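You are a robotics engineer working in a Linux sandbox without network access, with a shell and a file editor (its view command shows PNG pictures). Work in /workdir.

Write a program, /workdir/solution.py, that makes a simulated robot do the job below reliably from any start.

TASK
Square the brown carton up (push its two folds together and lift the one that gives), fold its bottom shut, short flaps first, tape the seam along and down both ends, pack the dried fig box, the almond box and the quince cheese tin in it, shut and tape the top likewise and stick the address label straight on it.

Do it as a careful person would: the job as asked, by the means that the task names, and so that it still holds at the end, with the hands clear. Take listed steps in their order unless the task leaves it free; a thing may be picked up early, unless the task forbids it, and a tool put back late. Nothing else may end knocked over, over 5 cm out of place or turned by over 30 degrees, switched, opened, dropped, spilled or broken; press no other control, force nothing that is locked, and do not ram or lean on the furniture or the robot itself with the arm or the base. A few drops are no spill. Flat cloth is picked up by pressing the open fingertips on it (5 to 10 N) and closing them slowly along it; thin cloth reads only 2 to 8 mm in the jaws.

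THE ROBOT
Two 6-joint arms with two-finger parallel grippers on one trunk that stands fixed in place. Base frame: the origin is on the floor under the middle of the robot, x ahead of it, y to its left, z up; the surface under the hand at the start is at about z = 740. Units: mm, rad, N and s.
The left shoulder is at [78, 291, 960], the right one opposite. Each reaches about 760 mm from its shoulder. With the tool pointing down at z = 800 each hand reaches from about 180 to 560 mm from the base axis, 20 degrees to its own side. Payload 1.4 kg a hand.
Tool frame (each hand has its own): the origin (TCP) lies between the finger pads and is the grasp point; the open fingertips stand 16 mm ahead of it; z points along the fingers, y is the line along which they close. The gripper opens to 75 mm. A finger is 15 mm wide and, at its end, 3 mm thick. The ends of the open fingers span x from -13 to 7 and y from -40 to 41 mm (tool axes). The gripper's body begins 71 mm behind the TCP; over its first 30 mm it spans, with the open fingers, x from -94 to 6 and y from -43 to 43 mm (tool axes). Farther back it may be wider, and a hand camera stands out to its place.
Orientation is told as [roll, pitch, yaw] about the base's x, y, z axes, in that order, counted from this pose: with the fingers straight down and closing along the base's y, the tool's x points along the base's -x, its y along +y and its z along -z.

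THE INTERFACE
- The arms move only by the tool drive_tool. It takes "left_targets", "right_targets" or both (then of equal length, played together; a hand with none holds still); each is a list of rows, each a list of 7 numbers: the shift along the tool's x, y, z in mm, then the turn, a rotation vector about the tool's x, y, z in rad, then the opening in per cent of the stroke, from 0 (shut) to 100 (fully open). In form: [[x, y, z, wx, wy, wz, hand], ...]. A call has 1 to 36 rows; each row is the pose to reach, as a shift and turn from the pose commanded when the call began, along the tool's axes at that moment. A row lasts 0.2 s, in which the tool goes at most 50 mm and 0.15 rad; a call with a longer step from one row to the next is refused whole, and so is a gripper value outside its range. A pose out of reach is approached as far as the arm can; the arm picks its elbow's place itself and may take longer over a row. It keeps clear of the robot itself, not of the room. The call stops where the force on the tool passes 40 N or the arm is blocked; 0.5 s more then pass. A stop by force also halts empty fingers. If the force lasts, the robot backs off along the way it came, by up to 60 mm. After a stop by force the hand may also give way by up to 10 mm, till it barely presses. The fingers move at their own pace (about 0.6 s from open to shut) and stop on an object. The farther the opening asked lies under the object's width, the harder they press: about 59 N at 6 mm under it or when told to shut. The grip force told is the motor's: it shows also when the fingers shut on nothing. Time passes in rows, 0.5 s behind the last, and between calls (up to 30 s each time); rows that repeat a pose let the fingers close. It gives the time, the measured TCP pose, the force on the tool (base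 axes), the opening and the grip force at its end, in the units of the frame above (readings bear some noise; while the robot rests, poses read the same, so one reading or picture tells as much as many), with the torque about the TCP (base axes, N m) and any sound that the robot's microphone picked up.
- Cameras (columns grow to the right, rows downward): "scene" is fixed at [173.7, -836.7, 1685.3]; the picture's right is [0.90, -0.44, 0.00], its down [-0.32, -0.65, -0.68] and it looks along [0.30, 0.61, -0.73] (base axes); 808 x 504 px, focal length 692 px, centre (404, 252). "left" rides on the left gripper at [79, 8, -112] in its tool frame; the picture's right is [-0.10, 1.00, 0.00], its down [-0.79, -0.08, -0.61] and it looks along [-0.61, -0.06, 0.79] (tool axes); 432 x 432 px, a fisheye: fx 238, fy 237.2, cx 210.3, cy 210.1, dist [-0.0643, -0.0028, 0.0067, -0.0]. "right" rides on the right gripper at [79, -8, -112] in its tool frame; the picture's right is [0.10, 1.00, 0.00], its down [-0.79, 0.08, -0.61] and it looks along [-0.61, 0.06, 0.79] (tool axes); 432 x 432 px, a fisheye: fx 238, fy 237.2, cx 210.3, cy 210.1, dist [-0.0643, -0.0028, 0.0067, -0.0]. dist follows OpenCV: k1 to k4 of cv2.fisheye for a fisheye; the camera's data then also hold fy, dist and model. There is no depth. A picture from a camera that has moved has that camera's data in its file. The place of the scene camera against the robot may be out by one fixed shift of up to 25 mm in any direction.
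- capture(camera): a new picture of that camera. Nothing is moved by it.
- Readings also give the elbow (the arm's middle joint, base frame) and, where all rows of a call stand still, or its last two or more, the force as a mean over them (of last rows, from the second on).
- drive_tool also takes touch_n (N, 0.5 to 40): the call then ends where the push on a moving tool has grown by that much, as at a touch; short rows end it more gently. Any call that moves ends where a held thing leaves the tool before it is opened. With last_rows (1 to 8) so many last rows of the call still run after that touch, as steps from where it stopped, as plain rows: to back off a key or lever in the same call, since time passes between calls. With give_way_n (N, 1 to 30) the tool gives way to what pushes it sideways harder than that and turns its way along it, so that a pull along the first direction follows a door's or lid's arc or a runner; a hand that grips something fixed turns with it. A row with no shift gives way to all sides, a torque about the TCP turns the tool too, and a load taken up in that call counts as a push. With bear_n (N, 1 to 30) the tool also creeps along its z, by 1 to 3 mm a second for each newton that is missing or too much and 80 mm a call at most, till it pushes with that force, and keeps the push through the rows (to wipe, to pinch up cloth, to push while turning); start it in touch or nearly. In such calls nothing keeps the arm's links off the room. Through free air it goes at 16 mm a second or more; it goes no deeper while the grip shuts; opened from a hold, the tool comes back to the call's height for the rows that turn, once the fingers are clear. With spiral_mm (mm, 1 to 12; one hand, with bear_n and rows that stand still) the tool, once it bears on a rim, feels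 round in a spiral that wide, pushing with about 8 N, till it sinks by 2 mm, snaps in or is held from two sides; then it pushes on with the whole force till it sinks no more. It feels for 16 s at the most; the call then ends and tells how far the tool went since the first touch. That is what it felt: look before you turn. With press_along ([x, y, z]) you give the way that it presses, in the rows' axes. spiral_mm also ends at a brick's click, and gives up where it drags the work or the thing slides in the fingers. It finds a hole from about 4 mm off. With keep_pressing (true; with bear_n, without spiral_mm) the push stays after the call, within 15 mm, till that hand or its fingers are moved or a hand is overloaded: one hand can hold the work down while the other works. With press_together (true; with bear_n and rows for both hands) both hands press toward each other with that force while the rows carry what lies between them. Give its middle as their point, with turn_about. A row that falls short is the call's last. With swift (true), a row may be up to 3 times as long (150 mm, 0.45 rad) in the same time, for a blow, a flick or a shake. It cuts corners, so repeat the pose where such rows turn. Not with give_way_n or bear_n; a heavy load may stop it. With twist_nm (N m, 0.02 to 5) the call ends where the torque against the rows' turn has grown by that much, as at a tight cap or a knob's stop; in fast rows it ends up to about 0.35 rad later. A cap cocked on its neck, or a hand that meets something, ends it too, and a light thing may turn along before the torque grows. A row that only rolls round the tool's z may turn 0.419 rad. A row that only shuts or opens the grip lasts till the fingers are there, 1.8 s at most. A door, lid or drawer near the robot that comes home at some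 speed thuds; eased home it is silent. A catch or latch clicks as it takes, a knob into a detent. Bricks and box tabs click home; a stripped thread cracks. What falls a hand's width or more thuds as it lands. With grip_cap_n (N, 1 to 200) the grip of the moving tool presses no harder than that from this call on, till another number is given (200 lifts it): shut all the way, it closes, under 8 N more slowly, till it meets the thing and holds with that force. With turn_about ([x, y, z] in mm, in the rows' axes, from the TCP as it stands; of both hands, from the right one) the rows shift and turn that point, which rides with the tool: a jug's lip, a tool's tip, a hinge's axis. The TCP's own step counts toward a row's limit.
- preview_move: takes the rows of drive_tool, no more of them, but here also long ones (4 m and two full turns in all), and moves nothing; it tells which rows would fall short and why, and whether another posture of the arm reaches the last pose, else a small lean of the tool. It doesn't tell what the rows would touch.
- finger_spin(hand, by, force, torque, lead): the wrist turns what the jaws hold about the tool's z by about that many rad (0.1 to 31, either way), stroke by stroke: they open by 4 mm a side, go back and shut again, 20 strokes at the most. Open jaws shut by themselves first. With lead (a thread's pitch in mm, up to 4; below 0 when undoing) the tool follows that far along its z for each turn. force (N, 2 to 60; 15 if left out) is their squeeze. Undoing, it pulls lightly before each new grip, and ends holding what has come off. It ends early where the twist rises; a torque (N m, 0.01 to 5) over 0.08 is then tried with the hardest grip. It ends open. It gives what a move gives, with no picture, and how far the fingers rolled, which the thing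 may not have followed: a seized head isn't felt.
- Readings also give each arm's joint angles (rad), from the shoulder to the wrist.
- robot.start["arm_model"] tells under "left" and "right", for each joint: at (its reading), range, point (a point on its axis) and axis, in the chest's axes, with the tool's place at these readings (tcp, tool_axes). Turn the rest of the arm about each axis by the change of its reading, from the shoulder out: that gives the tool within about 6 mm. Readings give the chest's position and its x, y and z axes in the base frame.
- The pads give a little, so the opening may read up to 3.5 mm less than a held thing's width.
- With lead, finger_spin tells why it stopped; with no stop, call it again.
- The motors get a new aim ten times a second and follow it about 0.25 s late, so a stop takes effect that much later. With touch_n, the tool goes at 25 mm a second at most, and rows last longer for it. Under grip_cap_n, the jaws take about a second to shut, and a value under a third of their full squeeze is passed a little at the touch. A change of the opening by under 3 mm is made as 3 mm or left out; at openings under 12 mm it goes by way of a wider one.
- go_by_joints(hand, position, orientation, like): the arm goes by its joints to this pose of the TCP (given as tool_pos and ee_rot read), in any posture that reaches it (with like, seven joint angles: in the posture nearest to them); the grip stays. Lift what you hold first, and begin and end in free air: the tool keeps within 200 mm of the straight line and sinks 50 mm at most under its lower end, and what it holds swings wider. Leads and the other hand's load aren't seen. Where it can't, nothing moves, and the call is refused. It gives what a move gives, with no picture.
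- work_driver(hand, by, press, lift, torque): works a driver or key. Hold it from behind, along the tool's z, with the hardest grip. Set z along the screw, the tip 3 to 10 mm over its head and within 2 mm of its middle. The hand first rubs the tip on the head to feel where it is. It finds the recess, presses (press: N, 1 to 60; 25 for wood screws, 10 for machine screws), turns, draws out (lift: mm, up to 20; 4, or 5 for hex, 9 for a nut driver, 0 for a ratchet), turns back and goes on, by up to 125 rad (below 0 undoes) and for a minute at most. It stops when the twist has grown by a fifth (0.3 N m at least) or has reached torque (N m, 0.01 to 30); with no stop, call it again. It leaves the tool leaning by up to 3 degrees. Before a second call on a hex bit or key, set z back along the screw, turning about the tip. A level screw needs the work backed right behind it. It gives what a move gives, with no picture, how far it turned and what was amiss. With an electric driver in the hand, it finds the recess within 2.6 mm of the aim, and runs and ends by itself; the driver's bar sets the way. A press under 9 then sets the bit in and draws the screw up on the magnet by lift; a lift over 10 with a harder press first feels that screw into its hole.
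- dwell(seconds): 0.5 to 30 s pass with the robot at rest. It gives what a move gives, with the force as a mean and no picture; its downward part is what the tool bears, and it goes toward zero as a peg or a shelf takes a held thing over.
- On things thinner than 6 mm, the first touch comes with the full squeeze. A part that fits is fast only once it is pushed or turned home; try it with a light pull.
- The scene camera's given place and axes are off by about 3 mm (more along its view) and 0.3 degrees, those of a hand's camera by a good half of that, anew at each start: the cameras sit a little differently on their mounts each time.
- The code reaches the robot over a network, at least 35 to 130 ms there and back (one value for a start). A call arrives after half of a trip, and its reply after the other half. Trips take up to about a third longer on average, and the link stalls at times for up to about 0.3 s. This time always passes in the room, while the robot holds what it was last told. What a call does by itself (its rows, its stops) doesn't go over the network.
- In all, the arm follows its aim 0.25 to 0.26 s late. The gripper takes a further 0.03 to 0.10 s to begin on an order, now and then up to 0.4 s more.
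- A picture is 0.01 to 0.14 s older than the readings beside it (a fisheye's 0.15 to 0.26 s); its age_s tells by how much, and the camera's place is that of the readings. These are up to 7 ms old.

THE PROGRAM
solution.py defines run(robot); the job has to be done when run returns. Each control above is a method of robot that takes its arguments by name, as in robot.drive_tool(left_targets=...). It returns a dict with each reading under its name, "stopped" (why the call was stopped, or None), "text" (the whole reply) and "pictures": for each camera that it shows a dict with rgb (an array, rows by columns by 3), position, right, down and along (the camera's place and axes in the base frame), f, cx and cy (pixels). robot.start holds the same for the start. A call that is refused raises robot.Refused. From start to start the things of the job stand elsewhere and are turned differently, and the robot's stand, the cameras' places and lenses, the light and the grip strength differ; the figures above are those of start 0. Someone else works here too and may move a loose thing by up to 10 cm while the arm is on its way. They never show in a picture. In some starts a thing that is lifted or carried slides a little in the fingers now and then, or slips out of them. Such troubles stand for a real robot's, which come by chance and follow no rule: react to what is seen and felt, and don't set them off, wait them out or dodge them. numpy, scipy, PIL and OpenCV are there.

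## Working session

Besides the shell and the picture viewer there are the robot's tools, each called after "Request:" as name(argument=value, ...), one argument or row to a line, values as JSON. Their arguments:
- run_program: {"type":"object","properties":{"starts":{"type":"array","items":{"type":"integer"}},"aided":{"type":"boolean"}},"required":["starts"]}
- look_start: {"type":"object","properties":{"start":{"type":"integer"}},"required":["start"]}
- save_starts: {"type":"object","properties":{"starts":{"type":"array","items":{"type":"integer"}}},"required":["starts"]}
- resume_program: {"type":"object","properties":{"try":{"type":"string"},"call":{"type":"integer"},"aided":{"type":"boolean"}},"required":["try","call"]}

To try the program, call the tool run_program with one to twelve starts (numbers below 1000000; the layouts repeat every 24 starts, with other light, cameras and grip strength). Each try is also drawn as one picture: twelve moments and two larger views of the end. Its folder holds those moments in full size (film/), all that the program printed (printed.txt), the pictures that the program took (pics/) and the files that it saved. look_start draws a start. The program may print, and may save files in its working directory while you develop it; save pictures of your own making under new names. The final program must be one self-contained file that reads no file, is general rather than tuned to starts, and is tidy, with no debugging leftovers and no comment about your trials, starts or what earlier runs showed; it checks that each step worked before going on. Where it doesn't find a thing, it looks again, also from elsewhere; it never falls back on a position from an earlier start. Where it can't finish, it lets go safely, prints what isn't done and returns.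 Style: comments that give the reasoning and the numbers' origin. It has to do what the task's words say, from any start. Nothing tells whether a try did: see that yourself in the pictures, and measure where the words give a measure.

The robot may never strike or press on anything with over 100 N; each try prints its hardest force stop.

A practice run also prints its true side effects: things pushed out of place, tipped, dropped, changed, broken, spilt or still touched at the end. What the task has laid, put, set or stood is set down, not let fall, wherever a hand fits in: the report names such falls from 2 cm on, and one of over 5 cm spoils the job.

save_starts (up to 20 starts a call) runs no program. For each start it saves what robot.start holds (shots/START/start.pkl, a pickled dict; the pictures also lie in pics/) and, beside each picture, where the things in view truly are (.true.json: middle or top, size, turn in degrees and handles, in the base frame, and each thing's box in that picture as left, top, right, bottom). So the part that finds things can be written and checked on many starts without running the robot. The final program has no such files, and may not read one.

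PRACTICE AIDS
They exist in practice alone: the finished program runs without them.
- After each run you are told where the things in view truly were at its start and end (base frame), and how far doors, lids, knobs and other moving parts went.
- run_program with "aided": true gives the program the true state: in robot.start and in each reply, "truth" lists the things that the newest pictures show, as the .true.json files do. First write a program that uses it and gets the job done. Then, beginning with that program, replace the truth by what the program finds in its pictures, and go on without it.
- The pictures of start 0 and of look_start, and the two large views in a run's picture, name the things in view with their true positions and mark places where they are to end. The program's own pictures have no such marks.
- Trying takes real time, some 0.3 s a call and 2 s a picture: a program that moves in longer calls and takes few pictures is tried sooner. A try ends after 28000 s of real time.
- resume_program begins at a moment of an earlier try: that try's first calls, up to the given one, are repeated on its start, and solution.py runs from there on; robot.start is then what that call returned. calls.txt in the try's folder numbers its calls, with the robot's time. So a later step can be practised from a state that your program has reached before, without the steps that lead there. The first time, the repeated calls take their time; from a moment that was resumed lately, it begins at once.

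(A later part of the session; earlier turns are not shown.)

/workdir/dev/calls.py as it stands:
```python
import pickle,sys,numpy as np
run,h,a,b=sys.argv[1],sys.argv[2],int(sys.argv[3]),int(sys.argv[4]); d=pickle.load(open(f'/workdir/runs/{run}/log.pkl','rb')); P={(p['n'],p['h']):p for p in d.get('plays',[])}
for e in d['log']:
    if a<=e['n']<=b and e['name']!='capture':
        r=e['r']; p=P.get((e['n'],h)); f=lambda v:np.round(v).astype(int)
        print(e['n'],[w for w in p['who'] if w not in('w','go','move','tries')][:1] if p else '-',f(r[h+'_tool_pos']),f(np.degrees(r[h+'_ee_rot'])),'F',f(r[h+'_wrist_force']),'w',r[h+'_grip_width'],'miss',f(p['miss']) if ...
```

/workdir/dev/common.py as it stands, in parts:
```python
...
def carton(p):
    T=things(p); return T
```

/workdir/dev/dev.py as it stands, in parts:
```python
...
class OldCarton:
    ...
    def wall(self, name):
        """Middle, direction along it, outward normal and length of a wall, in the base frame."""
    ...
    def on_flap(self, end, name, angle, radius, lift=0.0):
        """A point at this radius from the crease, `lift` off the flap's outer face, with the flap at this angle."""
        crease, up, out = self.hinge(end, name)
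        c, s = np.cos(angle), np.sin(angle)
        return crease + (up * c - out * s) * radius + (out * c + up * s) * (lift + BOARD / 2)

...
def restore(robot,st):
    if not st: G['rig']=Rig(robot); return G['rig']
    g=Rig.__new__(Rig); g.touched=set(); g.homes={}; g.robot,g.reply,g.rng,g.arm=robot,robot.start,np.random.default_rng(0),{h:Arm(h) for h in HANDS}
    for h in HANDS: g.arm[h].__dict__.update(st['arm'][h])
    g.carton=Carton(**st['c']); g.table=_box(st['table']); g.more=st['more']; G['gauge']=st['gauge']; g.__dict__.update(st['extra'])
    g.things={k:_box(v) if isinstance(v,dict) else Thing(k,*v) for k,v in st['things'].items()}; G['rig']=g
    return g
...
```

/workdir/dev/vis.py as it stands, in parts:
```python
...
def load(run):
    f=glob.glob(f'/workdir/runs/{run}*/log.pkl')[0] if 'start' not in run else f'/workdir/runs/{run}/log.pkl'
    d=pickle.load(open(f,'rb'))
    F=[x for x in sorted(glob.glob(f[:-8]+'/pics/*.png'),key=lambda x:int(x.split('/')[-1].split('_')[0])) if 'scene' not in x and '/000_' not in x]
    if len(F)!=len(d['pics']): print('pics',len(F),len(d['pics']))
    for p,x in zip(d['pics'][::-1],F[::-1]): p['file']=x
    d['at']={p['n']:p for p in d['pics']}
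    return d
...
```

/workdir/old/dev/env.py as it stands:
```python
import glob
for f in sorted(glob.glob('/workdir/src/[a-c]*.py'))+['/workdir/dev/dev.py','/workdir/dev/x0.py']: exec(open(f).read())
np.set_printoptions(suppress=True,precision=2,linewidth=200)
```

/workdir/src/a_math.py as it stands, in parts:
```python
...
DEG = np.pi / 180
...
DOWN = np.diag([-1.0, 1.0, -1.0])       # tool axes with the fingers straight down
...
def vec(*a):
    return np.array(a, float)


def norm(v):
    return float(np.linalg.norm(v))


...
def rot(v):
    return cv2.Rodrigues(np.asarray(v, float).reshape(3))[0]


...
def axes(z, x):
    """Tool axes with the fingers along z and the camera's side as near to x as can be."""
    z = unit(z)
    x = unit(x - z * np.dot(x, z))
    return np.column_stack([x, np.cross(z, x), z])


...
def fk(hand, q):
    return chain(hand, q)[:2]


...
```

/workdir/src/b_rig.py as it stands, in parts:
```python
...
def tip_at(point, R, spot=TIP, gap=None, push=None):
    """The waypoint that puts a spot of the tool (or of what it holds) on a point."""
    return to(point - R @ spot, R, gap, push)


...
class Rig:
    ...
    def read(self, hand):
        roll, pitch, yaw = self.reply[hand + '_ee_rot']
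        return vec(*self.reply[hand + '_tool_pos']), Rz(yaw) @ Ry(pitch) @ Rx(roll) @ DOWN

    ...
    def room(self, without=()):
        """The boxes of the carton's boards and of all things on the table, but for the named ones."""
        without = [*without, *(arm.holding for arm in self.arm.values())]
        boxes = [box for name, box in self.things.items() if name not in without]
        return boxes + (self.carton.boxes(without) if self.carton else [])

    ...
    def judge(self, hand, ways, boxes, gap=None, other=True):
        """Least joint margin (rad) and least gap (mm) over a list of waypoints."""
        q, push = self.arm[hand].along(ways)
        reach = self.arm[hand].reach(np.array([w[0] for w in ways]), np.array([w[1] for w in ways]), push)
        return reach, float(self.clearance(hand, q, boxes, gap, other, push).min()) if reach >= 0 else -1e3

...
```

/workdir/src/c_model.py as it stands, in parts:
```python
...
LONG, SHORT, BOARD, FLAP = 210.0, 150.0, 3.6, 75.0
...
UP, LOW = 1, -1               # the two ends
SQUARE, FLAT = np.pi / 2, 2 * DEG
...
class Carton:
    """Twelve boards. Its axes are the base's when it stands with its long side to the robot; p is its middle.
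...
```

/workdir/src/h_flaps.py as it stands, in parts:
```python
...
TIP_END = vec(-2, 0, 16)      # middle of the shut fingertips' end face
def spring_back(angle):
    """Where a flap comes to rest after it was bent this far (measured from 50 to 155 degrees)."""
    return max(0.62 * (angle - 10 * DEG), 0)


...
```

```bash
cd /workdir && sed -n 120,260p dev/dev.py; cat > /tmp/cr.py <<'E'
import pickle,glob,numpy as np,sys
for f in sorted(glob.glob('/workdir/runs/08[01]_*/log.pkl')):
    d=pickle.load(open(f,'rb')); L={e['n']:e for e in d['log']}
    P=[p for p in d['plays'] if 'crease' in p['who'] and 'travel' not in p['who'] and 'settle' not in p['who'] and p['h']=='left']
    rows=[];last=-9
    for p in P:
        if p['n']>last+2: rows.append([])
        rows[-1].append(p); last=p['n']
    for r in rows:
        e=L[r[0]['n']]['r']
        print(f.split('/')[-2][4:],r[0]['n'],np.round(e['left_tool_pos']).astype(int),np.round(np.degrees(e['left_ee_rot'])).astype(int),' '.join('%d,%d,%d'%tuple(np.round(p['miss'])) for p in r[2:-1]))
E
python3 /tmp/cr.py
```

```text
    def __getattr__(s,name):
        def call(**kw):
            r=getattr(s.robot,name)(**kw); s.n+=1; s.t=r.get('time',s.t)
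            LOG['log'].append(dict(name=name,n=s.n,r={k:v for k,v in r.items() if k not in('pictures','truth','text')},kw={k:v for k,v in kw.items() if 'targets' not in k}))
            for k in r:
                if (k not in KNOWN and not k.startswith(('left','right','stopped'))) or 'short' in k or 'out of reach' in k:
                    if r[k] not in('rip','rip, rip'): print(f'   >> #{s.n} t={s.t:.0f}',k,':',str(r[k])[:160])
            if r.get('stopped'): print(f'   STOP #{s.n}',r['stopped'][:110])
            if name=='capture': s.truth=things(r.get('truth'))
            return r
        return call
G=dict(gauge=np.zeros(3),depth=0,rig=None,quiet=False)
def show(g,h,tag=''):
    p,R=g.at(h); a=g.arm[h]; c,Q=a.aim; s=a.spot
    print(f"   {tag:8s} {h[0]} spot {np.round(p+R@s)} err {np.round(p+R@s-c-Q@s,1)} {np.round(rotvec(R@Q.T)/DEG,1)} w {g.opening(h)}")
def keep(g,name,more=None):
    st=pickle.dumps(dict(arm={h:g.arm[h].__dict__ for h in HANDS},c=g.carton and g.carton.__dict__,table=g.table.__dict__,
        things={k:(b.p,b.yaw) if isinstance(b,Thing) else b.__dict__ for k,b in g.things.items()},more=more,gauge=G['gauge'],extra={k:getattr(g,k) for k in getattr(g,'KEEP',())}))
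    LOG['marks'].append((name,g.robot.n,st)); print(f'== mark {name} call {g.robot.n} t={g.reply["time"]:.0f} cpu {_time.process_time():.0f}')
def _box(d): return Box(d['centre'],d['R'],d['half']*2)
def restore(robot,st):
    if not st: G['rig']=Rig(robot); return G['rig']
    g=Rig.__new__(Rig); g.touched=set(); g.homes={}; g.robot,g.reply,g.rng,g.arm=robot,robot.start,np.random.default_rng(0),{h:Arm(h) for h in HANDS}
    for h in HANDS: g.arm[h].__dict__.update(st['arm'][h])
    g.carton=Carton(**st['c']); g.table=_box(st['table']); g.more=st['more']; G['gauge']=st['gauge']; g.__dict__.update(st['extra'])
    g.things={k:_box(v) if isinstance(v,dict) else Thing(k,*v) for k,v in st['things'].items()}; G['rig']=g
    return g
def _fmt(a):
    if isinstance(a,Thing): return f'{a.name}@{np.round(a.p[:2]).astype(int)}{a.yaw/DEG:.0f}'
    if isinstance(a,Carton): return f'carton@{np.round(a.p[:2]).astype(int)}'
    if isinstance(a,(list,tuple)): return '('+' '.join(map(_fmt,a))+')' if len(a)<7 else '..'
    if isinstance(a,np.ndarray): return str(np.round(a).astype(int)) if a.ndim==1 else 'R'
    if isinstance(a,float): return f'{a/DEG:.0f}d' if abs(a)<3.3 else f'{a:.0f}'
    return str(a) if isinstance(a,(str,int,np.integer)) else '.'
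def hooks():
    N=globals()
    def patch(name,make): N[name]=make(N[name])
    def traced(f):
        @wraps(f)
        def w(g,*a,**k):
            print(f"{'  '*G['depth']}{f.__name__} {' '.join(map(_fmt,a))} t={g.robot.t:.0f} #{g.robot.n}"); G['depth']+=1
            try: return f(g,*a,**k)
            finally: G['depth']-=1
        return w
    for n in TRACED:
        if n in N: patch(n,traced)
    def _snap(f):
        def w(g,h,*a):
            p=f(g,h,*a); A=g.arm[h]
            LOG['pics'].append(dict(n=g.robot.n,cam=h,data={k:v for k,v in p.data.items() if k!='rgb'},arm=pickle.loads(pickle.dumps(A.__dict__)),reading=p.reading,free=np.packbits(p.free),
                truth=list(g.robot.truth.values()),prior=g.carton and dict(g.carton.__dict__),at={k:g.at(k) for k in HANDS},things={k:(b.p,b.yaw) for k,b in g.things.items() if isinstance(b,Thing)})); return p
        return w
    def _in(f):
        def w(p,c,*a):
            fit=f(p,c,*a); g=G['rig']; t=true_carton(g.robot.truth,fit.carton if fit else c); kn=true_carton.known if t else None
            txt=f'     [#{g.robot.n} {p.hand[0]}] '+(f'{tell(fit.carton,None,False)} m{fit.matched:.0f} s{fit.share:.2f}' if fit else 'NO FIT')
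            if t and fit:
                k=fit.carton; txt+=f" | err {np.round(k.p-t.p-G['gauge']).astype(int)} {np.round(rotvec(k.R@t.R.T)/DEG,1)} sk{(k.skew-t.skew)/DEG:.0f} "+' '.join(f'{(k.flaps[UP,w]-t.flaps[UP,w])/DEG:.0f}' if (UP,w) in kn else '?' for w in WALLS)
            elif t: txt+=' | true '+tell(t,kn)
            print(txt); return fit
        return w
    def _look(f):
        def w(g,h):
            T=set(g.touched)-{"lid"}; k=f(g,h); t=true_carton(g.robot.truth,k)
            if T and t: print('      =>',' '.join(f"{x} {k.flaps[UP,x]/DEG:.0f} (true {t.flaps[UP,x]/DEG:.0f})" for x in T))
            return k
        return w
    def _label(f):
        def w(p,P,R,*a):
            r=f(p,P,R,*a); g=G['rig']; t=g.robot.truth.get('address label'); tc=true_carton(g.robot.truth,g.carton)
            print(f'     [#{g.robot.n}] label',r and (np.round(r[0]-P,1),round((r[1]-heading(R[:,0]))/DEG,1)),'true',t and tc and (np.round(seam(tc)[1]@(vec(*t['centre'])-seam(tc)[0]),1),round(wrap((t['yaw']+90)*DEG-label_place(tc)[1],np.pi)/DEG,1))); return r
        return w
    if not DRY: patch('label_in',_label)
    def _locate(f):
        def w(P,n,*a):
            r=f(P,n,*a); g=G['rig']; t=truepose(g.robot.truth,n)
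            if len(P)==1 or not r: print(f'     [#{g.robot.n}]',_fmt(r) if r else n+' NONE',*(['err',np.round(r.p-t[0]-G['gauge'],1),round(wrap(r.yaw-t[1],np.pi)/DEG*(n!='tin'),1)] if r and t else []))
            return r
        return w
    def _survey(f):
        @wraps(f)
        def w(g):
            f(g); T={}
            for p in LOG['pics']: T.update(things(p['truth']))
            t=true_carton(T,g.carton)
            if t: G['gauge']=(g.carton.p-t.p)*vec(1,1,0)
            print('   gauge',np.round(G['gauge']),'carton',_fmt(g.carton),round(g.carton.yaw/DEG),'table x>%.0f y %.0f..%.0f'%(g.table.centre[0]-g.table.half[0],g.table.centre[1]-g.table.half[1],g.table.centre[1]+g.table.half[1]),' '.join(map(_fmt,g.things.values())))
        return w
    def _choose(f):
        def w(g,h,*a,**k):
            r=f(g,h,*a,**k)
            if r[0]<.95 or not G['quiet']: print(f"{'  '*G['depth']} choose {h[0]} {r[0]:.2f} {_fmt(r[1])}")
            return r
        return w
    def _recover(f):
        def w(g):
            import sys; print('  !!RETRY',str(sys.exc_info()[1])[:120]); f(g)
        return w
    if not DRY: patch('snap',_snap); patch('carton_in',_in); patch('carton_near',_in); patch('locate',_locate); patch('look',_look); patch('survey',_survey)
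    def _go(f):
        def w(g,*a,**k):
            import sys
            f(g,*a,**k); fr=sys._getframe(1)
            while fr.f_code.co_name in('move','shift','roll','grip_flap','leave_flap','w'): fr=fr.f_back
            if fr.f_code.co_name in PEEK and not DRY:
                g.robot.capture(camera='scene'); t=true_carton(g.robot.truth,g.carton); s=''
                for h in HANDS:
                    if k.get(h) is not None:
                        s+=f' {h[0]} miss {np.round(g.miss(h),1)} {np.round(rotvec(g.at(h)[1]@g.arm[h].aim[1].T)/DEG).astype(int)} w{g.opening(h):.0f}'
                        if t: s+=f" rel {np.round(Rz(-t.yaw)@(g.point(h,g.arm[h].spot)-G['gauge']-t.p),1)}"
                print(f'      .{fr.f_lineno} #{g.robot.n}',tell(t,true_carton.known if t else None,False),'|'+s)
        return w
    Rig.go=_go(Rig.go)
    def _play(f):
        def w(g,rows):
            import sys
            f(g,rows); fr=sys._getframe(1); who=[]
            while fr and len(who)<5: who.append(fr.f_code.co_name); fr=fr.f_back
            for h in rows:
                a=g.arm[h]; LOG.setdefault('plays',[]).append(dict(n=g.robot.n,h=h,who=who,sent=ik(h,*a.sent)[0],read=ik(h,*g.read(h))[0],sense=a.sense.copy(),trim=a.trim.copy(),push=a.push.copy(),load=a.load,miss=g.miss(h),width=a.width))
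        return w
    Rig.play=_play(Rig.play)
    patch('recover',_recover); Rig.choose=_choose(Rig.choose)
TRACED='tear_off pull_out survey park_gun set_aside take put drag taped square stand_up shift_open crease overbend bend_long hold_shut hold_beside tape lay_tape tumble pack lay_label press_label return_gun search'.split()
DRY=False
REAL=run
def run(robot):
    np.set_printoptions(suppress=True,precision=2,linewidth=200); cv2.setNumThreads(1)
    spy=Spy(robot); spy.n=N0; hooks()
    with open('log.txt','w') as f, contextlib.redirect_stdout(f):
        try: exp(restore(spy,pickle.loads(ST) if ST else None))
        except Exception:
            import traceback; print(''.join(traceback.format_exc().splitlines(True)[-7:]))
        finally: print(f'END t={spy.t:.0f} calls {spy.n} cpu {_time.process_time():.0f}'); pickle.dump(LOG,open('log.pkl','wb'))
start10 197 [ 444   24 1016] [ 13 -15 -93] 
start10 214 [ 465   23 1016] [ 19 -14 -94] -1,-3,0 0,2,1 1,-1,0 0,-5,-3 -2,3,-8
start11 191 [ 434   22 1019] [ 13 -15 -89] 0,0,1 -1,3,1 0,0,1 1,-6,-4 -1,2,-10
start11 530 [418   0 950] [  0 -16 -82] -1,0,0 -2,1,0 0,-5,-3 0,-8,-8 -2,1,-7
start12 195 [ 481   34 1023] [ 21 -12 -95] -1,0,-2 0,1,-1 0,-4,-3 -1,-4,-5
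start12 537 [458   7 946] [ 15 -13 -89] 0,0,-2 -1,3,-1 -1,2,0 -1,-1,-2 -2,1,-2
start15 199 [ 438   40 1011] [ 11 -20 -92] 0,2,-1 -1,3,1 -1,2,1 0,-2,-2 -2,7,-6
start15 567 [440  21 940] [  4 -10 -87] -1,1,0 -1,3,1 -1,0,0 1,-5,-3 0,1,-5
start16 211 [ 434   35 1020] [ 12 -18 -88] -1,1,-3 -1,3,-3 -1,3,-3 0,-4,-8 -2,5,-12
start16 542 [418   6 949] [  0 -13 -81] -1,1,-2 -2,2,-1 -1,-2,-3 -1,-4,-5 -2,0,-6
start17 212 [ 438   18 1019] [ 13 -17 -88] -1,-1,0 -1,4,0 -1,0,0 -1,-5,-5 -2,2,-8
start17 591 [417   0 944] [  0 -16 -79] -2,0,0 -3,2,0 -1,-4,-2 -1,-6,-6 -2,1,-4
start18 200 [ 471   36 1014] [ 18 -12 -92] -1,1,-2 -1,3,-2 0,0,-2 -1,0,-3 -1,2,-7
start18 554 [451   8 946] [  7 -14 -85] 0,-1,-1 -2,1,-1 -1,-4,-2 0,-6,-5 -1,0,-4
start19 197 [ 472   18 1023] [ 20 -16 -91] -2,-1,-2 -2,1,-1 -1,-2,-2 -2,-4,-5 -3,3,-13
start19 536 [427   3 948] [  1 -16 -81] -3,1,-3 -4,5,-2 -4,4,-2 -2,-2,-6 -3,3,-6
start2 227 [ 459   32 1009] [ 22 -11 -89] -1,-1,1 -2,0,1 -1,-5,0 -1,-5,-1 -3,2,-7
start20 194 [ 440   11 1024] [ 16 -16 -90] -1,-1,0 -1,1,0 0,-5,-1 0,-4,-1 -1,2,-9
start20 529 [422  -6 949] [  2 -16 -84] -1,-1,-1 -2,2,-1 -2,2,0 -1,-4,-4 -2,0,-5
start8 200 [ 455   14 1020] [ 19 -15 -87] -1,0,0 -1,1,0 -1,-5,-2 -1,-6,-6 -2,2,-9
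start8 530 [422   0 948] [  1 -16 -81] -3,1,-1 -4,1,-1 -1,-6,-7 -2,-6,-9
start25 196 [ 455    8 1029] [ 17 -28 -94] 0,-1,0 0,0,0 0,-3,-1
start25 248 [ 455  -22 1018] [ 16 -27 -95] 
start25 265 [ 462  -27 1019] [ 16 -28 -96] 
start25 282 [ 483  -28 1020] [ 28 -21 -98] 
start25 299 [ 484  -33 1018] [ 28 -21 -99] 
start26 348 [ 452   34 1011] [ 16 -12 -87] 0,-2,2 -2,3,3 -1,-4,2 0,-7,-6 -4,8,-11
start26 751 [409  12 942] [ -2 -11 -80] -1,1,1 -2,1,2 0,-6,-2 0,-8,-6 -2,2,-8
start27 213 [ 443   25 1014] [ 17 -13 -87] 0,-1,1 -1,2,2 0,-5,0 0,-7,-3 -3,5,-12
start27 573 [400   8 942] [ -2 -13 -81] -1,0,2 -2,2,3 -1,-4,1 1,-7,-4 -1,0,-3
start28 182 [ 454   23 1023] [ 16 -14 -93] -1,-1,0 0,1,1 0,-2,1 1,-5,-1 -1,6,-12
start30 198 [ 435   13 1021] [ 13 -16 -88] -1,-1,0 -2,4,0 -1,-2,0 -2,-2,-1 -3,3,-13
start30 544 [443  -4 946] [ 14 -16 -84] -4,3,-1 -4,2,-1 -4,-3,-4 -4,-3,-6 -4,2,-6
start34 186 [ 437   24 1017] [ 13 -16 -91] 0,-1,0 -1,2,1 0,0,2 1,-4,-1 -1,3,-6
start34 547 [417   3 946] [  0 -16 -84] -1,-2,0 -1,1,0 0,-5,-3 1,-9,-8 -1,0,-7
start35 185 [ 440   20 1020] [ 13 -15 -90] -2,0,2 -3,4,3 -2,-5,1 -1,-7,-3 -3,5,-7
start35 569 [439   6 944] [  6 -14 -83] -2,1,0 -3,2,0 -2,0,-1 -2,-4,-5 -4,3,-4
start36 225 [ 448   21 1019] [ 17 -22 -96] -1,0,-3 -2,3,-1 -2,6,0 -2,2,0 -4,6,-7
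start36 583 [430   0 954] [  4 -14 -86] 1,1,-2 0,2,-2 1,-3,-4 2,-4,-9 -2,13,-13
start37 212 [ 439   30 1014] [ 12 -22 -89] -1,-1,1 0,1,1 -1,0,1 -1,-4,-2 -2,3,-7
start37 588 [425   5 946] [  0 -13 -79] 1,-3,1 -1,1,2 -1,-2,3 2,-8,-2 0,0,-8
start45 183 [ 433   18 1011] [ 11 -23 -94] -2,0,3 -2,1,4 -2,-2,4 0,-7,-4 -2,6,-12
start45 575 [440  14 937] [  8 -12 -92] -1,0,1 -2,3,2 -2,0,1 0,-6,-5 -1,2,-8
start46 195 [ 445   18 1020] [ 16 -23 -94] 0,0,1 -1,1,1 -1,2,3 1,-5,-4 -1,7,-10
start46 545 [456   0 946] [ 14 -14 -91] -2,0,0 -4,2,1 -3,-1,0 -1,-6,-6 -3,5,-9
start47 191 [ 459   11 1026] [ 15 -30 -93] 1,0,2 0,4,3 0,1,3 1,-4,-2 -3,8,-13
start47 561 [430 -14 948] [ -1 -20 -79] 0,1,1 -1,2,1 0,-4,-1 1,-7,-5 -1,1,-4
```

```bash
cd /workdir && cat dev/env.py; cat > /tmp/cr2.py <<'E'
exec(open('/workdir/dev/vis.py').read())
class FR: pass
for run in sys.argv[1:]:
    d=load(run); n=[p['n'] for p in d['plays'] if 'crease' in p['who'] and p['h']=='left' and 'travel' not in p['who'] and 'settle' not in p['who']][0]-1
    p=d['at'][n]; st=pickle.loads([m for m in d['marks'] if m[0]=='open'][0][2]); r=FR(); r.start=None; g=restore(r,st)
    g.arm['left'].__dict__.update(p['arm']); g.carton=Carton(**p['prior']); wall='left'
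    g.arm['right'].aim=(vec(310,-330,985),DOWN)
    def way(angle, lean, pitch, camera, off, lift=0.0, down=0.0, inward=0.0):
        _, along, out, _ = g.carton.wall(wall)
        lean = min(lean + angle / 5, max(lean, 20 * DEG))
        R = rot(out * pitch) @ axes(-Z * np.cos(lean) - out * np.sin(lean), camera * out)
        return tip_at(g.carton.on_flap(wall, angle, FLAP) + along * off + lift * Z, R, TIP_END, 0, -down * Z - inward * out)
    down = lambda a: 0.8* np.interp(a / DEG, [0, 35, 60, 90], [9, 9, 7.5, 4.5]); rest=spring_back(SQUARE); first=0
    plan = lambda *o: ([way(first, *o, lift=12), way(rest, *o, lift=22)] + [way(a, *o, down=down(a)) for a in np.linspace(first, SQUARE, 4)])
    g.arm['left'].spot=TIP_END; B=g.room([(UP,'left'),(UP,'right')]); print(run,np.round(g.arm['left'].offset/DEG,1),np.round(g.arm['left'].shift),np.round(g.carton.p))
    for lean in (4,9,14,19,24):
        s=''
        for pitch in (-24,-18,-12,-6,0,6,12,18,24):
            b=max((min(r/0.15,c/8),r,c,off,cam) for cam in (1,-1) for off in (0,-25,25) for r,c in [g.judge('left',plan(lean*DEG,pitch*DEG,cam,off),B,0)])
            s+=f' {pitch}:{b[1]:.2f}/{b[2]:.0f}/{b[3]}' if b[1]>0 else ' -'
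        print(lean,s)
E
OMP_NUM_THREADS=1 python3 /tmp/cr2.py 081_start25 081_start47 081_start30
```

```text
import glob
for f in sorted(glob.glob('/workdir/src/[a-w]*.py'))+['/workdir/dev/dev.py']: exec(open(f).read())
np.set_printoptions(suppress=True,precision=2,linewidth=200)
081_start25 [ 0.2 -0.   0.1  4.6  1.8 -0.4] [-1. -2. -4.] [452. -95. 869.]
4  -24:0.13/11/25 -18:0.16/-9/-25 - - - - - - -
9  -24:0.35/11/25 -18:0.24/1/0 -12:0.11/-13/-25 - - - - - -
14  -24:0.41/11/25 -18:0.12/23/25 -12:0.00/11/0 - - - - - -
19  -24:0.41/11/25 -18:0.12/23/25 -12:0.00/11/0 - - - - - -
24  -24:0.54/12/25 -18:0.31/24/25 -12:0.25/11/0 -6:0.20/-4/-25 - - - - -
081_start47 [ 0.5 -0.1  0.1  5.   3.8 -2.1] [ 3. -3. -3.] [463. -86. 871.]
4  -24:0.16/10/25 -18:0.02/-1/0 - - - - - - -
9  -24:0.36/10/25 -18:0.25/-1/0 -12:0.12/-14/-25 - - - - - -
14  -24:0.42/10/25 -18:0.12/22/25 -12:0.01/9/0 - - - - - -
19  -24:0.42/10/25 -18:0.12/22/25 -12:0.01/9/0 - - - - - -
24  -24:0.54/11/25 -18:0.31/22/25 -12:0.24/9/0 -6:0.19/-6/-25 - - - - -
081_start30 [ 0.1  0.   0.1  2.9  0.9 -0.7] [12.  0. -4.] [455. -91. 871.]
4  -24:0.22/13/25 -18:0.08/1/0 - - - - - - -
9  -24:0.37/13/25 -18:0.13/24/25 -12:0.01/11/0 - - - - - -
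14  -24:0.48/13/25 -18:0.23/24/25 -12:0.15/11/0 -6:0.08/-4/-25 - - - - -
19  -24:0.48/13/25 -18:0.23/24/25 -12:0.15/11/0 -6:0.08/-4/-25 - - - - -
24  -24:0.60/13/25 -18:0.39/25/25 -12:0.34/11/0 -6:0.02/21/0 - - - - -
```

```bash
cd /workdir && cat > /tmp/lag.py <<'E'
exec(open('/workdir/dev/env.py').read())
import sys
for f in sorted(glob.glob('/workdir/runs/08[01]_*/log.pkl')):
    d=pickle.load(open(f,'rb')); L={e['n']:e for e in d['log']}; out=[]
    for p in d['plays']:
        h=p['h']; lag=norm(fk(h,p['sent'])[0]-fk(h,p['read'])[0]); F=norm(L[p['n']]['r'][h+'_wrist_force'])
        out.append((25+4*F-lag,p['n'],h[0],lag,F,[w for w in p['who'] if w not in('w','go','move','tries')][:2]))
    out.sort(key=lambda o:o[0]); print(f.split('/')[-2],' | '.join(f'{o[0]:.0f} #{o[1]}{o[2]} lag{o[3]:.0f} F{o[4]:.1f} {"/".join(o[5])}' for o in out[:3]))
d=pickle.load(open('/workdir/runs/081_start28/log.pkl','rb')); L={e['n']:e for e in d['log']}
for p in d['plays']:
    if p['h']=='right' and 273<p['n']<290: h='right'; print(p['n'],np.round(fk(h,p['sent'])[0]-fk(h,p['read'])[0]),np.round((p['sent']-p['read'])/DEG,1),np.round(p['trim']/DEG,1),L[p['n']]['r']['right_wrist_force'],p['sense'])
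E
OMP_NUM_THREADS=1 python3 /tmp/lag.py; grep -h -c "was blocked" runs/0[78]*/log.txt | sort | uniq -c; grep "STOP.*blocked" runs/07[5-9]*/log.txt runs/08*/log.txt | cut -c1-110
```

```text
080_start10 -17 #275l lag78 F9.0 bend_long | -14 #333r lag62 F5.7 roll/lay_tape | -1 #332r lag43 F4.4 roll/lay_tape
080_start11 -19 #247l lag78 F8.4 bend_long | -2 #305r lag63 F9.1 roll/lay_tape | -1 #300r lag46 F5.0 travel/come
080_start12 -24 #597l lag82 F8.5 bend_long | -22 #249l lag80 F8.2 bend_long | -8 #326l lag90 F14.1 hold_beside
080_start13 -11 #165l lag87 F12.7 square | -9 #185l lag93 F15.0 square | -8 #205l lag88 F13.9 square
080_start15 -21 #607l lag84 F9.6 bend_long | -21 #253l lag80 F8.4 bend_long | -4 #320r lag47 F4.5 roll/lay_tape
080_start16 -30 #582l lag92 F9.3 bend_long | -21 #258l lag83 F9.4 bend_long | -4 #317r lag57 F7.0 roll/lay_tape
080_start17 -19 #633l lag81 F9.3 bend_long | -17 #273l lag83 F10.1 bend_long | -3 #329r lag45 F4.1 roll/lay_tape
080_start18 -24 #594l lag81 F8.0 bend_long | -19 #263l lag81 F9.1 bend_long | -3 #347l lag88 F15.1 hold_beside
080_start19 -15 #251l lag76 F9.0 bend_long | -14 #576l lag78 F9.7 bend_long | -5 #311r lag48 F4.5 roll/lay_tape
080_start2 7 #232l lag48 F7.5 crease | 8 #233l lag40 F5.7 crease | 18 #173l lag9 F0.4 grip_flap/stand_up
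080_start20 -20 #576l lag78 F8.3 bend_long | -12 #243l lag77 F10.0 bend_long | -8 #300r lag49 F3.8 roll/lay_tape
080_start8 -18 #572l lag81 F9.4 bend_long | -15 #247l lag77 F9.1 bend_long | -6 #305r lag63 F8.0 roll/lay_tape
081_start25 9 #129l lag24 F2.1 grip_flap/stand_up | 10 #128l lag24 F2.3 grip_flap/stand_up | 11 #201l lag43 F7.3 crease
081_start26 -20 #409l lag81 F9.1 bend_long | -19 #871l lag77 F8.3 bend_long | -0 #469r lag47 F5.3 roll/lay_tape
081_start27 -23 #613l lag81 F8.2 bend_long | -22 #260l lag81 F8.4 bend_long | -7 #314r lag42 F2.6 settle/come
081_start28 -81 #340l lag130 F5.8 hold_shut | -76 #339l lag122 F5.3 hold_shut | -72 #301l lag120 F5.6 hold_shut
081_start30 -22 #584l lag80 F8.2 bend_long | -17 #238l lag76 F8.6 bend_long | -9 #638r lag43 F2.3 settle/come
081_start34 -23 #589l lag84 F8.8 bend_long | -10 #299r lag58 F5.8 roll/lay_tape | -9 #233l lag80 F11.4 bend_long
081_start35 -21 #609l lag84 F9.5 bend_long | -18 #239l lag81 F9.5 bend_long | -4 #297r lag61 F8.2 roll/lay_tape
081_start36 -22 #623l lag84 F9.2 bend_long | -21 #279l lag80 F8.5 bend_long | -4 #338r lag59 F7.4 roll/lay_tape
081_start37 -27 #635l lag83 F7.9 bend_long | -22 #273l lag80 F8.3 bend_long | -5 #689r lag41 F2.8 settle/come
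081_start45 -21 #230l lag82 F9.1 bend_long | -18 #631l lag79 F8.9 bend_long | -4 #689r lag59 F7.4 roll/lay_tape
081_start46 -24 #587l lag82 F8.3 bend_long | -18 #242l lag81 F9.6 bend_long | -5 #296r lag42 F3.1 settle/come
081_start47 -19 #601l lag82 F9.3 bend_long | -18 #245l lag80 F9.1 bend_long | -8 #303r lag60 F6.9 roll/lay_tape
275 [-4.  3. 44.] [ 0.6 -1.9 -1.5 -4.5  0.1 -1. ] [0. 0. 0. 0. 0. 0.] [4.4, -1.0, -5.5] [ 1. -1. -1.  2. -1. -1.]
282 [-3.  1. 47.] [ 0.4 -1.5 -1.9 -5.2  0.2 -0.8] [0. 0. 0. 0. 0. 0.] [0.4, -0.2, -6.9] [ 1. -1. -1.  2.  1. -1.]
283 [-3.  1. 47.] [ 0.4 -1.3 -1.9 -5.4  0.2 -0.6] [ 0.1  0.3  0.  -1.3 -0.2 -0.1] [-0.8, -0.4, -5.0] [ 1. -1. -1.  2.  1. -1.]
286 [ 1.  0. 19.] [-0.1 -0.1 -2.1 -0.3 -0.4 -0.4] [ 0.1  0.3  0.  -1.3 -0.2 -0.1] [0.0, 1.4, -8.8] [-1.   -1.   -1.    2.   -1.   -0.26]
     42 0
      1 14
      1 3
      1 4
      1 8
runs/081_start26/log.txt:   STOP #791 stopped in row 32 (left hand): the arm was blocked; the commanded pose i
runs/081_start26/log.txt:   STOP #811 stopped in row 23 (left hand): the arm was blocked; the commanded pose i
runs/081_start26/log.txt:   STOP #831 stopped in row 23 (left hand): the arm was blocked; the commanded pose i
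runs/081_start26/log.txt:   STOP #851 stopped in row 23 (left hand): the arm was blocked; the commanded pose i
runs/081_start28/log.txt:   STOP #285 stopped in row 4 (right hand): the arm was blocked; the commanded pose i
runs/081_start28/log.txt:   STOP #287 stopped in row 7 (right hand): the arm was blocked; the commanded pose i
```

```bash
cd /workdir && dev/L 081_start26 'survey' 150 | awk '/mark survey/,/mark open/' | grep -v '^ *\[#.*NONE' | head -120
```

```text
== mark survey call 47 t=74 cpu 10
park_gun t=74 #47
 take right gun ([-95 -28 -6] R) t=74 #47
 [#51] gun@[524 -389]11 err [-1.9 -1.5 0.2] 0.7
 put right gun@[418 -586]35 t=93 #54
set_aside tin .. t=102 #61
 take right tin ([1 0 22] R) t=102 #61
 [#65] tin@[424 -242]80 err [0.6 0.5 -0.8] 0.0
 put right tin@[340 -410]159 t=115 #68
set_aside fig .. t=126 #75
 take left fig ([1 0 18] R) t=126 #75
 [#80] fig@[376 203]60 err [0.2 0.1 -0.8] -0.2
 put left fig@[340 235]167 t=140 #83
 STOP #84 stopped in row 8 (left hand): the held thing left the tool; the commanded pose is now the measured one
 !!RETRY stopped in row 8 (left hand): the held thing left the tool; the commanded pose is now the measured one
 [#88 r] c=[485 -74 743] yaw 61.4 skew 2 UP n0 l0 f0 r0 m189 s0.85 | err [0 -1 -3] [-0. 0.1 -0.1] sk0 0 0 0 ?
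 take left fig ([1 0 18] R) t=148 #88
 [#94] fig@[367 228]90 err [0.7 4.2 -0.1] 0.7
 !!RETRY the fig keeps being moved
 [#98 r] c=[485 -74 744] yaw 61.4 skew 2 UP n0 l0 f0 r0 m186 s0.83 | err [0 -2 -3] [0. 0.1 -0.2] sk0 0 0 0 ?
 take left fig ([1 0 18] R) t=166 #98
 [#103] fig@[366 227]89 err [-0.1 3.2 -0.5] 0.3
 put left fig@[340 235]167 t=181 #106
set_aside almond .. t=191 #113
 choose l -2.29 (almond@[473 254]83 ([-19 3 17] R))
 pull_out almond t=191 #113
 [#116] almond@[474 256]83 err [1.2 0.3 -0.6] 0.8
 search left almond [428 332 756] t=205 #118
 [#122] almond@[433 329]83 err [-1.9 -0.1 -0.2] 0.4
 take left almond ([1 0 17] R) t=214 #122
 [#126] almond@[435 331]84 err [0.5 2.3 -0.6] 0.6
 put left almond@[340 360]-168 t=229 #129
square ([470 -120] 0d) t=241 #137
 drag ([470 -120] 0d) t=241 #137
 [#142 r] c=[485 -72 747] yaw 61.8 skew 2 UP n0 l0 f0 r0 m122 s0.89 | err [0 0 0] [0.3 0.2 0.3] sk0 0 0 0 ?
 [#151 r] c=[434 -117 746] yaw 34.9 skew 2 UP n0 l0 f0 r0 m176 s0.76 | err [-7 -3 0] [0.1 -0.6 -0.1] sk-0 -0 0 0 ?
 drag ([470 -120] 0d) t=272 #151
 [#154 r] c=[440 -113 745] yaw 35.4 skew 2 UP n0 l0 f0 r0 m122 s1.00 | err [-1 0 -1] [0.4 0. 0.3] sk-0 -0 0 0 ?
 [#161 r] c=[451 -114 745] yaw 28.7 skew 2 UP n0 l0 f0 r0 m206 s0.91 | err [-2 0 -1] [-0.1 0.4 -0.3] sk-0 -0 0 0 ?
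 drag ([470 -120] 0d) t=292 #161
 [#164 r] c=[453 -113 745] yaw 29.2 skew 2 UP n0 l0 f0 r0 m122 s1.00 | err [-1 1 -1] [0.3 0. 0.3] sk-0 -0 0 0 ?
 [#171 r] c=[450 -121 745] yaw 24.3 skew 2 UP n0 l0 f0 r0 m187 s0.88 | err [-2 0 -1] [-0.1 0.4 -0.1] sk-0 -0 0 0 ?
 drag ([470 -120] 0d) t=312 #171
 [#174 r] c=[451 -121 745] yaw 24.7 skew 2 UP n0 l0 f0 r0 m123 s1.00 | err [0 0 -1] [0.3 -0. 0.3] sk-0 -0 0 0 ?
 [#181 r] c=[454 -119 745] yaw 21.5 skew 2 UP n0 l0 f0 r0 m186 s0.92 | err [-2 -1 -1] [-0.1 0.4 -0.1] sk0 -0 0 0 ?
 choose r 0.68 (25d 20d)
 [#184 r] c=[452 -120 746] yaw 21.6 skew 2 UP n0 l0 f0 r0 m98 s0.96 | err [-5 -2 -1] [-0.1 0. -0.1] sk-0 -0 0 0 0
 [#188 l] c=[457 -123 749] yaw 21.5 skew 2 UP n0 l0 f0 r0 m170 s0.92 | err [1 -5 2] [-0.3 0.3 -0.1] sk0 -0 0 0 0
 >> #199 t=407 right hand out of reach, approached as far as the arm can : row 4 (row 4: joint 4 at its end (1 is at the shoulder); short by 7.0 mm an
 !!RETRY row 4 (row 4: joint 4 at its end (1 is at the shoulder); short by 7.0 mm and 0.0 rad)
 [#205 l] c=[462 -102 747] yaw 13.7 skew 2 UP n0 l0 f0 r0 m172 s0.86 | err [1 -2 0] [-0.1 -0.3 -0. ] sk0 -0 0 -0 0
 drag ([470 -120] 0d) t=422 #205
 [#210 r] c=[460 -99 745] yaw 14.0 skew 2 UP n0 l0 f0 r0 m126 s0.99 | err [0 1 -2] [0.4 -0. 0.2] sk0 -0 0 -0 ?
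 [#217 r] c=[450 -112 745] yaw 7.3 skew 2 UP n0 l0 f0 r0 m147 s0.82 | err [-4 -2 -1] [-0.3 0.1 -0.8] sk-0 -0 0 -0 -0
 drag ([470 -120] 0d) t=448 #217
 [#220 r] c=[454 -110 745] yaw 8.3 skew 2 UP n0 l0 f0 r0 m127 s1.00 | err [0 1 -2] [0.3 -0.1 0.2] sk0 -0 0 -0 ?
 [#227 r] c=[457 -115 745] yaw 3.7 skew 2 UP n0 l0 f0 r0 m130 s0.72 | err [-2 -2 -1] [-0.2 0.1 -1.3] sk-0 -0 0 -0 -0
 [#230 r] c=[455 -115 745] yaw 4.8 skew 2 UP n0 l0 f0 r0 m122 s0.88 | err [-4 -1 -1] [-0.3 0.3 -0.2] sk-0 -0 0 -0 -0
 [#234 l] c=[460 -118 747] yaw 5.2 skew 2 UP n0 l0 f0 r0 m173 s0.94 | err [0 -4 1] [-0.6 0.1 0.2] sk0 -0 0 -0 -0
 [#249 r] c=[470 -43 771] yaw -5.6 skew 20 tilt 89 UP n0 l1 f-2 r0 m160 s0.75 | err [-2 -6 2] [-0.6 0.5 -0.9] sk0 0 1 -1 -1
 !!RETRY the carton does not stay square
 [#254 l] c=[473 -39 768] yaw -4.9 skew 20 UP n0 l0 f-1 r1 m216 s0.96 | err [1 -2 -1] [0.1 -0.1 -0.1] sk0 0 0 0 -0
 drag ([470 -120] 0d) t=564 #254
 choose l 0.20 ([-45 -25 6] -60d 24d)
 [#258 r] c=[472 -36 768] yaw -4.7 skew 20 UP n0 l1 f-1 r1 m160 s0.90 | err [0 1 -1] [-0. -0.1 0. ] sk0 0 1 0 -0
 [#265 r] c=[468 -125 747] yaw -1.6 skew 2 UP n0 l1 f-1 r1 m137 s0.86 | err [-3 -1 -1] [-0.8 0.4 -0.2] sk-1 0 1 0 -0
 [#268 r] c=[467 -123 746] yaw -1.3 skew 2 UP n0 l1 f-1 r1 m125 s0.92 | err [-4 0 -3] [-0.6 0.4 0. ] sk-1 0 1 0 -0
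 [#272 l] c=[472 -127 749] yaw -1.0 skew 2 tilt 91 UP n0 l1 f-1 r1 m150 s0.83 | err [1 -3 1] [-1.2 -0.7 0.4] sk-1 0 1 0 -0
 [#287 r] c=[477 -52 816] yaw -1.5 skew 89 UP n0 l1 f0 r1 m193 s0.77 | err [-1 -2 -3] [-0.5 -0. 0.4] sk-1 1 1 -1 -0
stand_up [452 -94] 5d t=670 #287
 [#292 l] c=[478 -55 819] yaw -1.5 skew 89 tilt 89 UP n0 l1 f2 r1 m75 s0.79 | err [-1 -5 0] [-0.2 0.5 0.5] sk-1 0 1 0 -0
 [#303 l] c=[456 -87 870] yaw 6.4 skew 85 UP n0 l-0 f-4 r1 m224 s0.83 | err [3 -3 -2] [-0.2 -0.1 -0.1] sk-0 -0 -0 -1 -0
== mark open call 303 t=706 cpu 32
```

```bash
cd /workdir; dev/L 081_start26 'bend_long far t=1' 170 | head -42; python3 dev/calls.py 081_start26 left 786 793; python3 dev/calls.py 081_start26 left 866 873
```

```text
--
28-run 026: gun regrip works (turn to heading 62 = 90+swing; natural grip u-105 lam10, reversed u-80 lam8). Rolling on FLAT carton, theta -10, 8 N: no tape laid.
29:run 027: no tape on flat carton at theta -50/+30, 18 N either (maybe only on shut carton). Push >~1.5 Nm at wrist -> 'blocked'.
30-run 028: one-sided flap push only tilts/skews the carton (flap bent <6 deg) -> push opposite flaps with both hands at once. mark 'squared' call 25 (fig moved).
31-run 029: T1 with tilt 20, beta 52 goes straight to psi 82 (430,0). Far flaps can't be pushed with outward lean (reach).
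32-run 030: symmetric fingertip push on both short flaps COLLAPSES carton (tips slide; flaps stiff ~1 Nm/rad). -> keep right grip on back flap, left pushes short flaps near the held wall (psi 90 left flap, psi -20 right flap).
bend_long far t=1787 #784
 choose l 0.98 (1 75d 85 75d)
 [#788 l] c=[458 -108 797] yaw 3.7 skew 91 UP n1 l92 f-2 r94 m101 s0.73 | err [2 -3 0] [-0.1 0.1 -1. ] sk-1 0 -0 -2 1
 STOP #791 stopped in row 32 (left hand): the arm was blocked; the commanded pose is now the measured one
 !!RETRY stopped in row 32 (left hand): the arm was blocked; the commanded pose is now the measured one
 [#799 l] c=[459 -108 796] yaw 4.6 skew 91 UP n-0 l92 f38 r94 m196 s0.71 | err [3 -4 -1] [-0.1 0.2 0.1] sk-1 -1 -0 -0 2
 [#804 l] c=[458 -106 798] yaw 4.9 skew 91 UP n2 l92 f34 r93 m172 s0.73 | err [3 -2 1] [-0.4 -0. 0.3] sk-1 1 -0 -4 1
 => far 37 (true 38)
bend_long far t=1835 #804
 choose l 0.98 (1 75d 85 75d)
 choose r -3.57 (-1 60d 70 80d)
 [#808 l] c=[457 -108 797] yaw 4.4 skew 92 UP n1 l92 f37 r93 m81 s0.58 | err [1 -3 0] [-0.1 -0.1 -0.2] sk-0 1 -0 -1 1
 STOP #811 stopped in row 23 (left hand): the arm was blocked; the commanded pose is now the measured one
 !!RETRY stopped in row 23 (left hand): the arm was blocked; the commanded pose is now the measured one
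 [#819 l] c=[457 -108 795] yaw 4.2 skew 92 UP n1 l91 f39 r93 m208 s0.76 | err [3 -4 -2] [-0.2 -0.1 0.4] sk-0 0 -1 -1 1
 [#824 l] c=[457 -106 799] yaw 4.3 skew 91 UP n2 l92 f39 r93 m200 s0.88 | err [2 -2 1] [-0.6 -0. 0.5] sk-1 1 0 -1 1
 => far 39 (true 40)
bend_long far t=1882 #824
 choose l 0.98 (1 75d 85 75d)
 choose r -3.55 (-1 60d 70 80d)
 [#828 l] c=[454 -108 797] yaw 4.0 skew 91 UP n1 l91 f39 r93 m84 s0.61 | err [0 -4 0] [-0.2 0.1 0.2] sk-1 1 -1 -1 1
 STOP #831 stopped in row 23 (left hand): the arm was blocked; the commanded pose is now the measured one
 !!RETRY stopped in row 23 (left hand): the arm was blocked; the commanded pose is now the measured one
 [#839 l] c=[456 -107 795] yaw 4.0 skew 92 UP n1 l91 f41 r94 m206 s0.75 | err [3 -5 -2] [-0.3 0. 0.3] sk-0 1 -1 -1 1
 [#844 l] c=[456 -105 799] yaw 4.2 skew 91 UP n2 l92 f40 r93 m191 s0.84 | err [3 -3 1] [-0.5 -0. 0.5] sk-1 1 0 -2 1
 => far 40 (true 42)
bend_long far t=1925 #844
 choose l 0.98 (1 75d 85 75d)
 choose r -3.52 (-1 60d 70 80d)
 [#848 l] c=[453 -107 797] yaw 3.7 skew 92 UP n1 l91 f40 r93 m82 s0.60 | err [0 -4 0] [-0.2 0.1 0. ] sk-0 1 -1 -1 1
 STOP #851 stopped in row 23 (left hand): the arm was blocked; the commanded pose is now the measured one
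 !!RETRY stopped in row 23 (left hand): the arm was blocked; the commanded pose is now the measured one
 [#859 l] c=[456 -106 795] yaw 3.8 skew 91 UP n1 l91 f42 r93 m207 s0.75 | err [3 -4 -3] [-0.4 -0. 0. ] sk-1 0 -1 -1 1
 [#864 l] c=[455 -104 798] yaw 4.1 skew 91 UP n1 l92 f41 r94 m193 s0.85 | err [3 -3 0] [-0.5 0.1 0.4] sk-1 1 0 -1 1
 => far 41 (true 42)
bend_long far t=1969 #864
 choose l 0.98 (1 75d 85 75d)
 choose r -3.48 (-1 60d 70 80d)
 [#868 l] c=[453 -107 797] yaw 3.5 skew 91 UP n1 l91 f41 r93 m85 s0.63 | err [0 -5 0] [-0.2 0.2 -0.2] sk-1 1 -1 -1 1
 [#879 l] c=[456 -105 796] yaw 2.8 skew 91 UP n-0 l92 f41 r94 m213 s0.78 | err [3 -5 -2] [-0.2 0.2 -0.1] sk-1 -0 -0 -1 1
 [#884 l] c=[455 -103 798] yaw 3.1 skew 91 UP n1 l92 f40 r93 m196 s0.86 | err [3 -3 1] [-0.6 0.1 0.2] sk-1 1 1 -1 1
 => far 40 (true 41)
786 ['travel'] [520  41 915] [-24 -72 -61] F [1 1 2] w 39.5 miss [-1  1 -1] 
787 ['settle'] [519  40 915] [-26 -72 -59] F [-6  0  1] w 39.5 miss [-1  0 -1] 
789 ['grip_flap'] [523 -17 904] [-24 -72 -63] F [-5  3  0] w 39.5 miss [-2 -1  1] 
790 ['grip_flap'] [525 -18 905] [-23 -72 -63] F [-3  2  1] w 2.8 miss [ 1 -2  3] 
791 - [471 -22 853] [  85  -18 -160] F [0 0 1] w 2.8 miss  
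792 - [474 -22 865] [  87  -16 -160] F [-1  1  0] w 35.0 miss  
793 ['back_off'] [474  13 912] [  86  -17 -160] F [ 2 -2 -4] w 34.7 miss [-1  0 -5] 
866 ['travel'] [469  39 886] [  68  -51 -149] F [ 4 -1 -3] w 39.5 miss [-2  1 -6] 
867 ['settle'] [470  38 892] [  69  -51 -150] F [ 1 -1 -3] w 39.5 miss [-1  0  0] 
869 ['grip_flap'] [482 -18 889] [  70  -50 -151] F [-4  2  2] w 39.5 miss [ 1 -1  6] 
870 ['grip_flap'] [482 -18 888] [  69  -51 -150] F [-3  2  1] w 2.5 miss [ 1 -1  5] 
871 ['bend_long'] [465 -19 851] [  83  -19 -160] F [1 0 8] w 2.5 miss [-1  0  0] 
872 - [465 -19 851] [  83  -19 -160] F [1 0 8] w 2.5 miss  
873 ['bend_long'] [484 -16 888] [  69  -51 -151] F [ 1 -2  0] w 2.5 miss [ 0 -1  4] 
```

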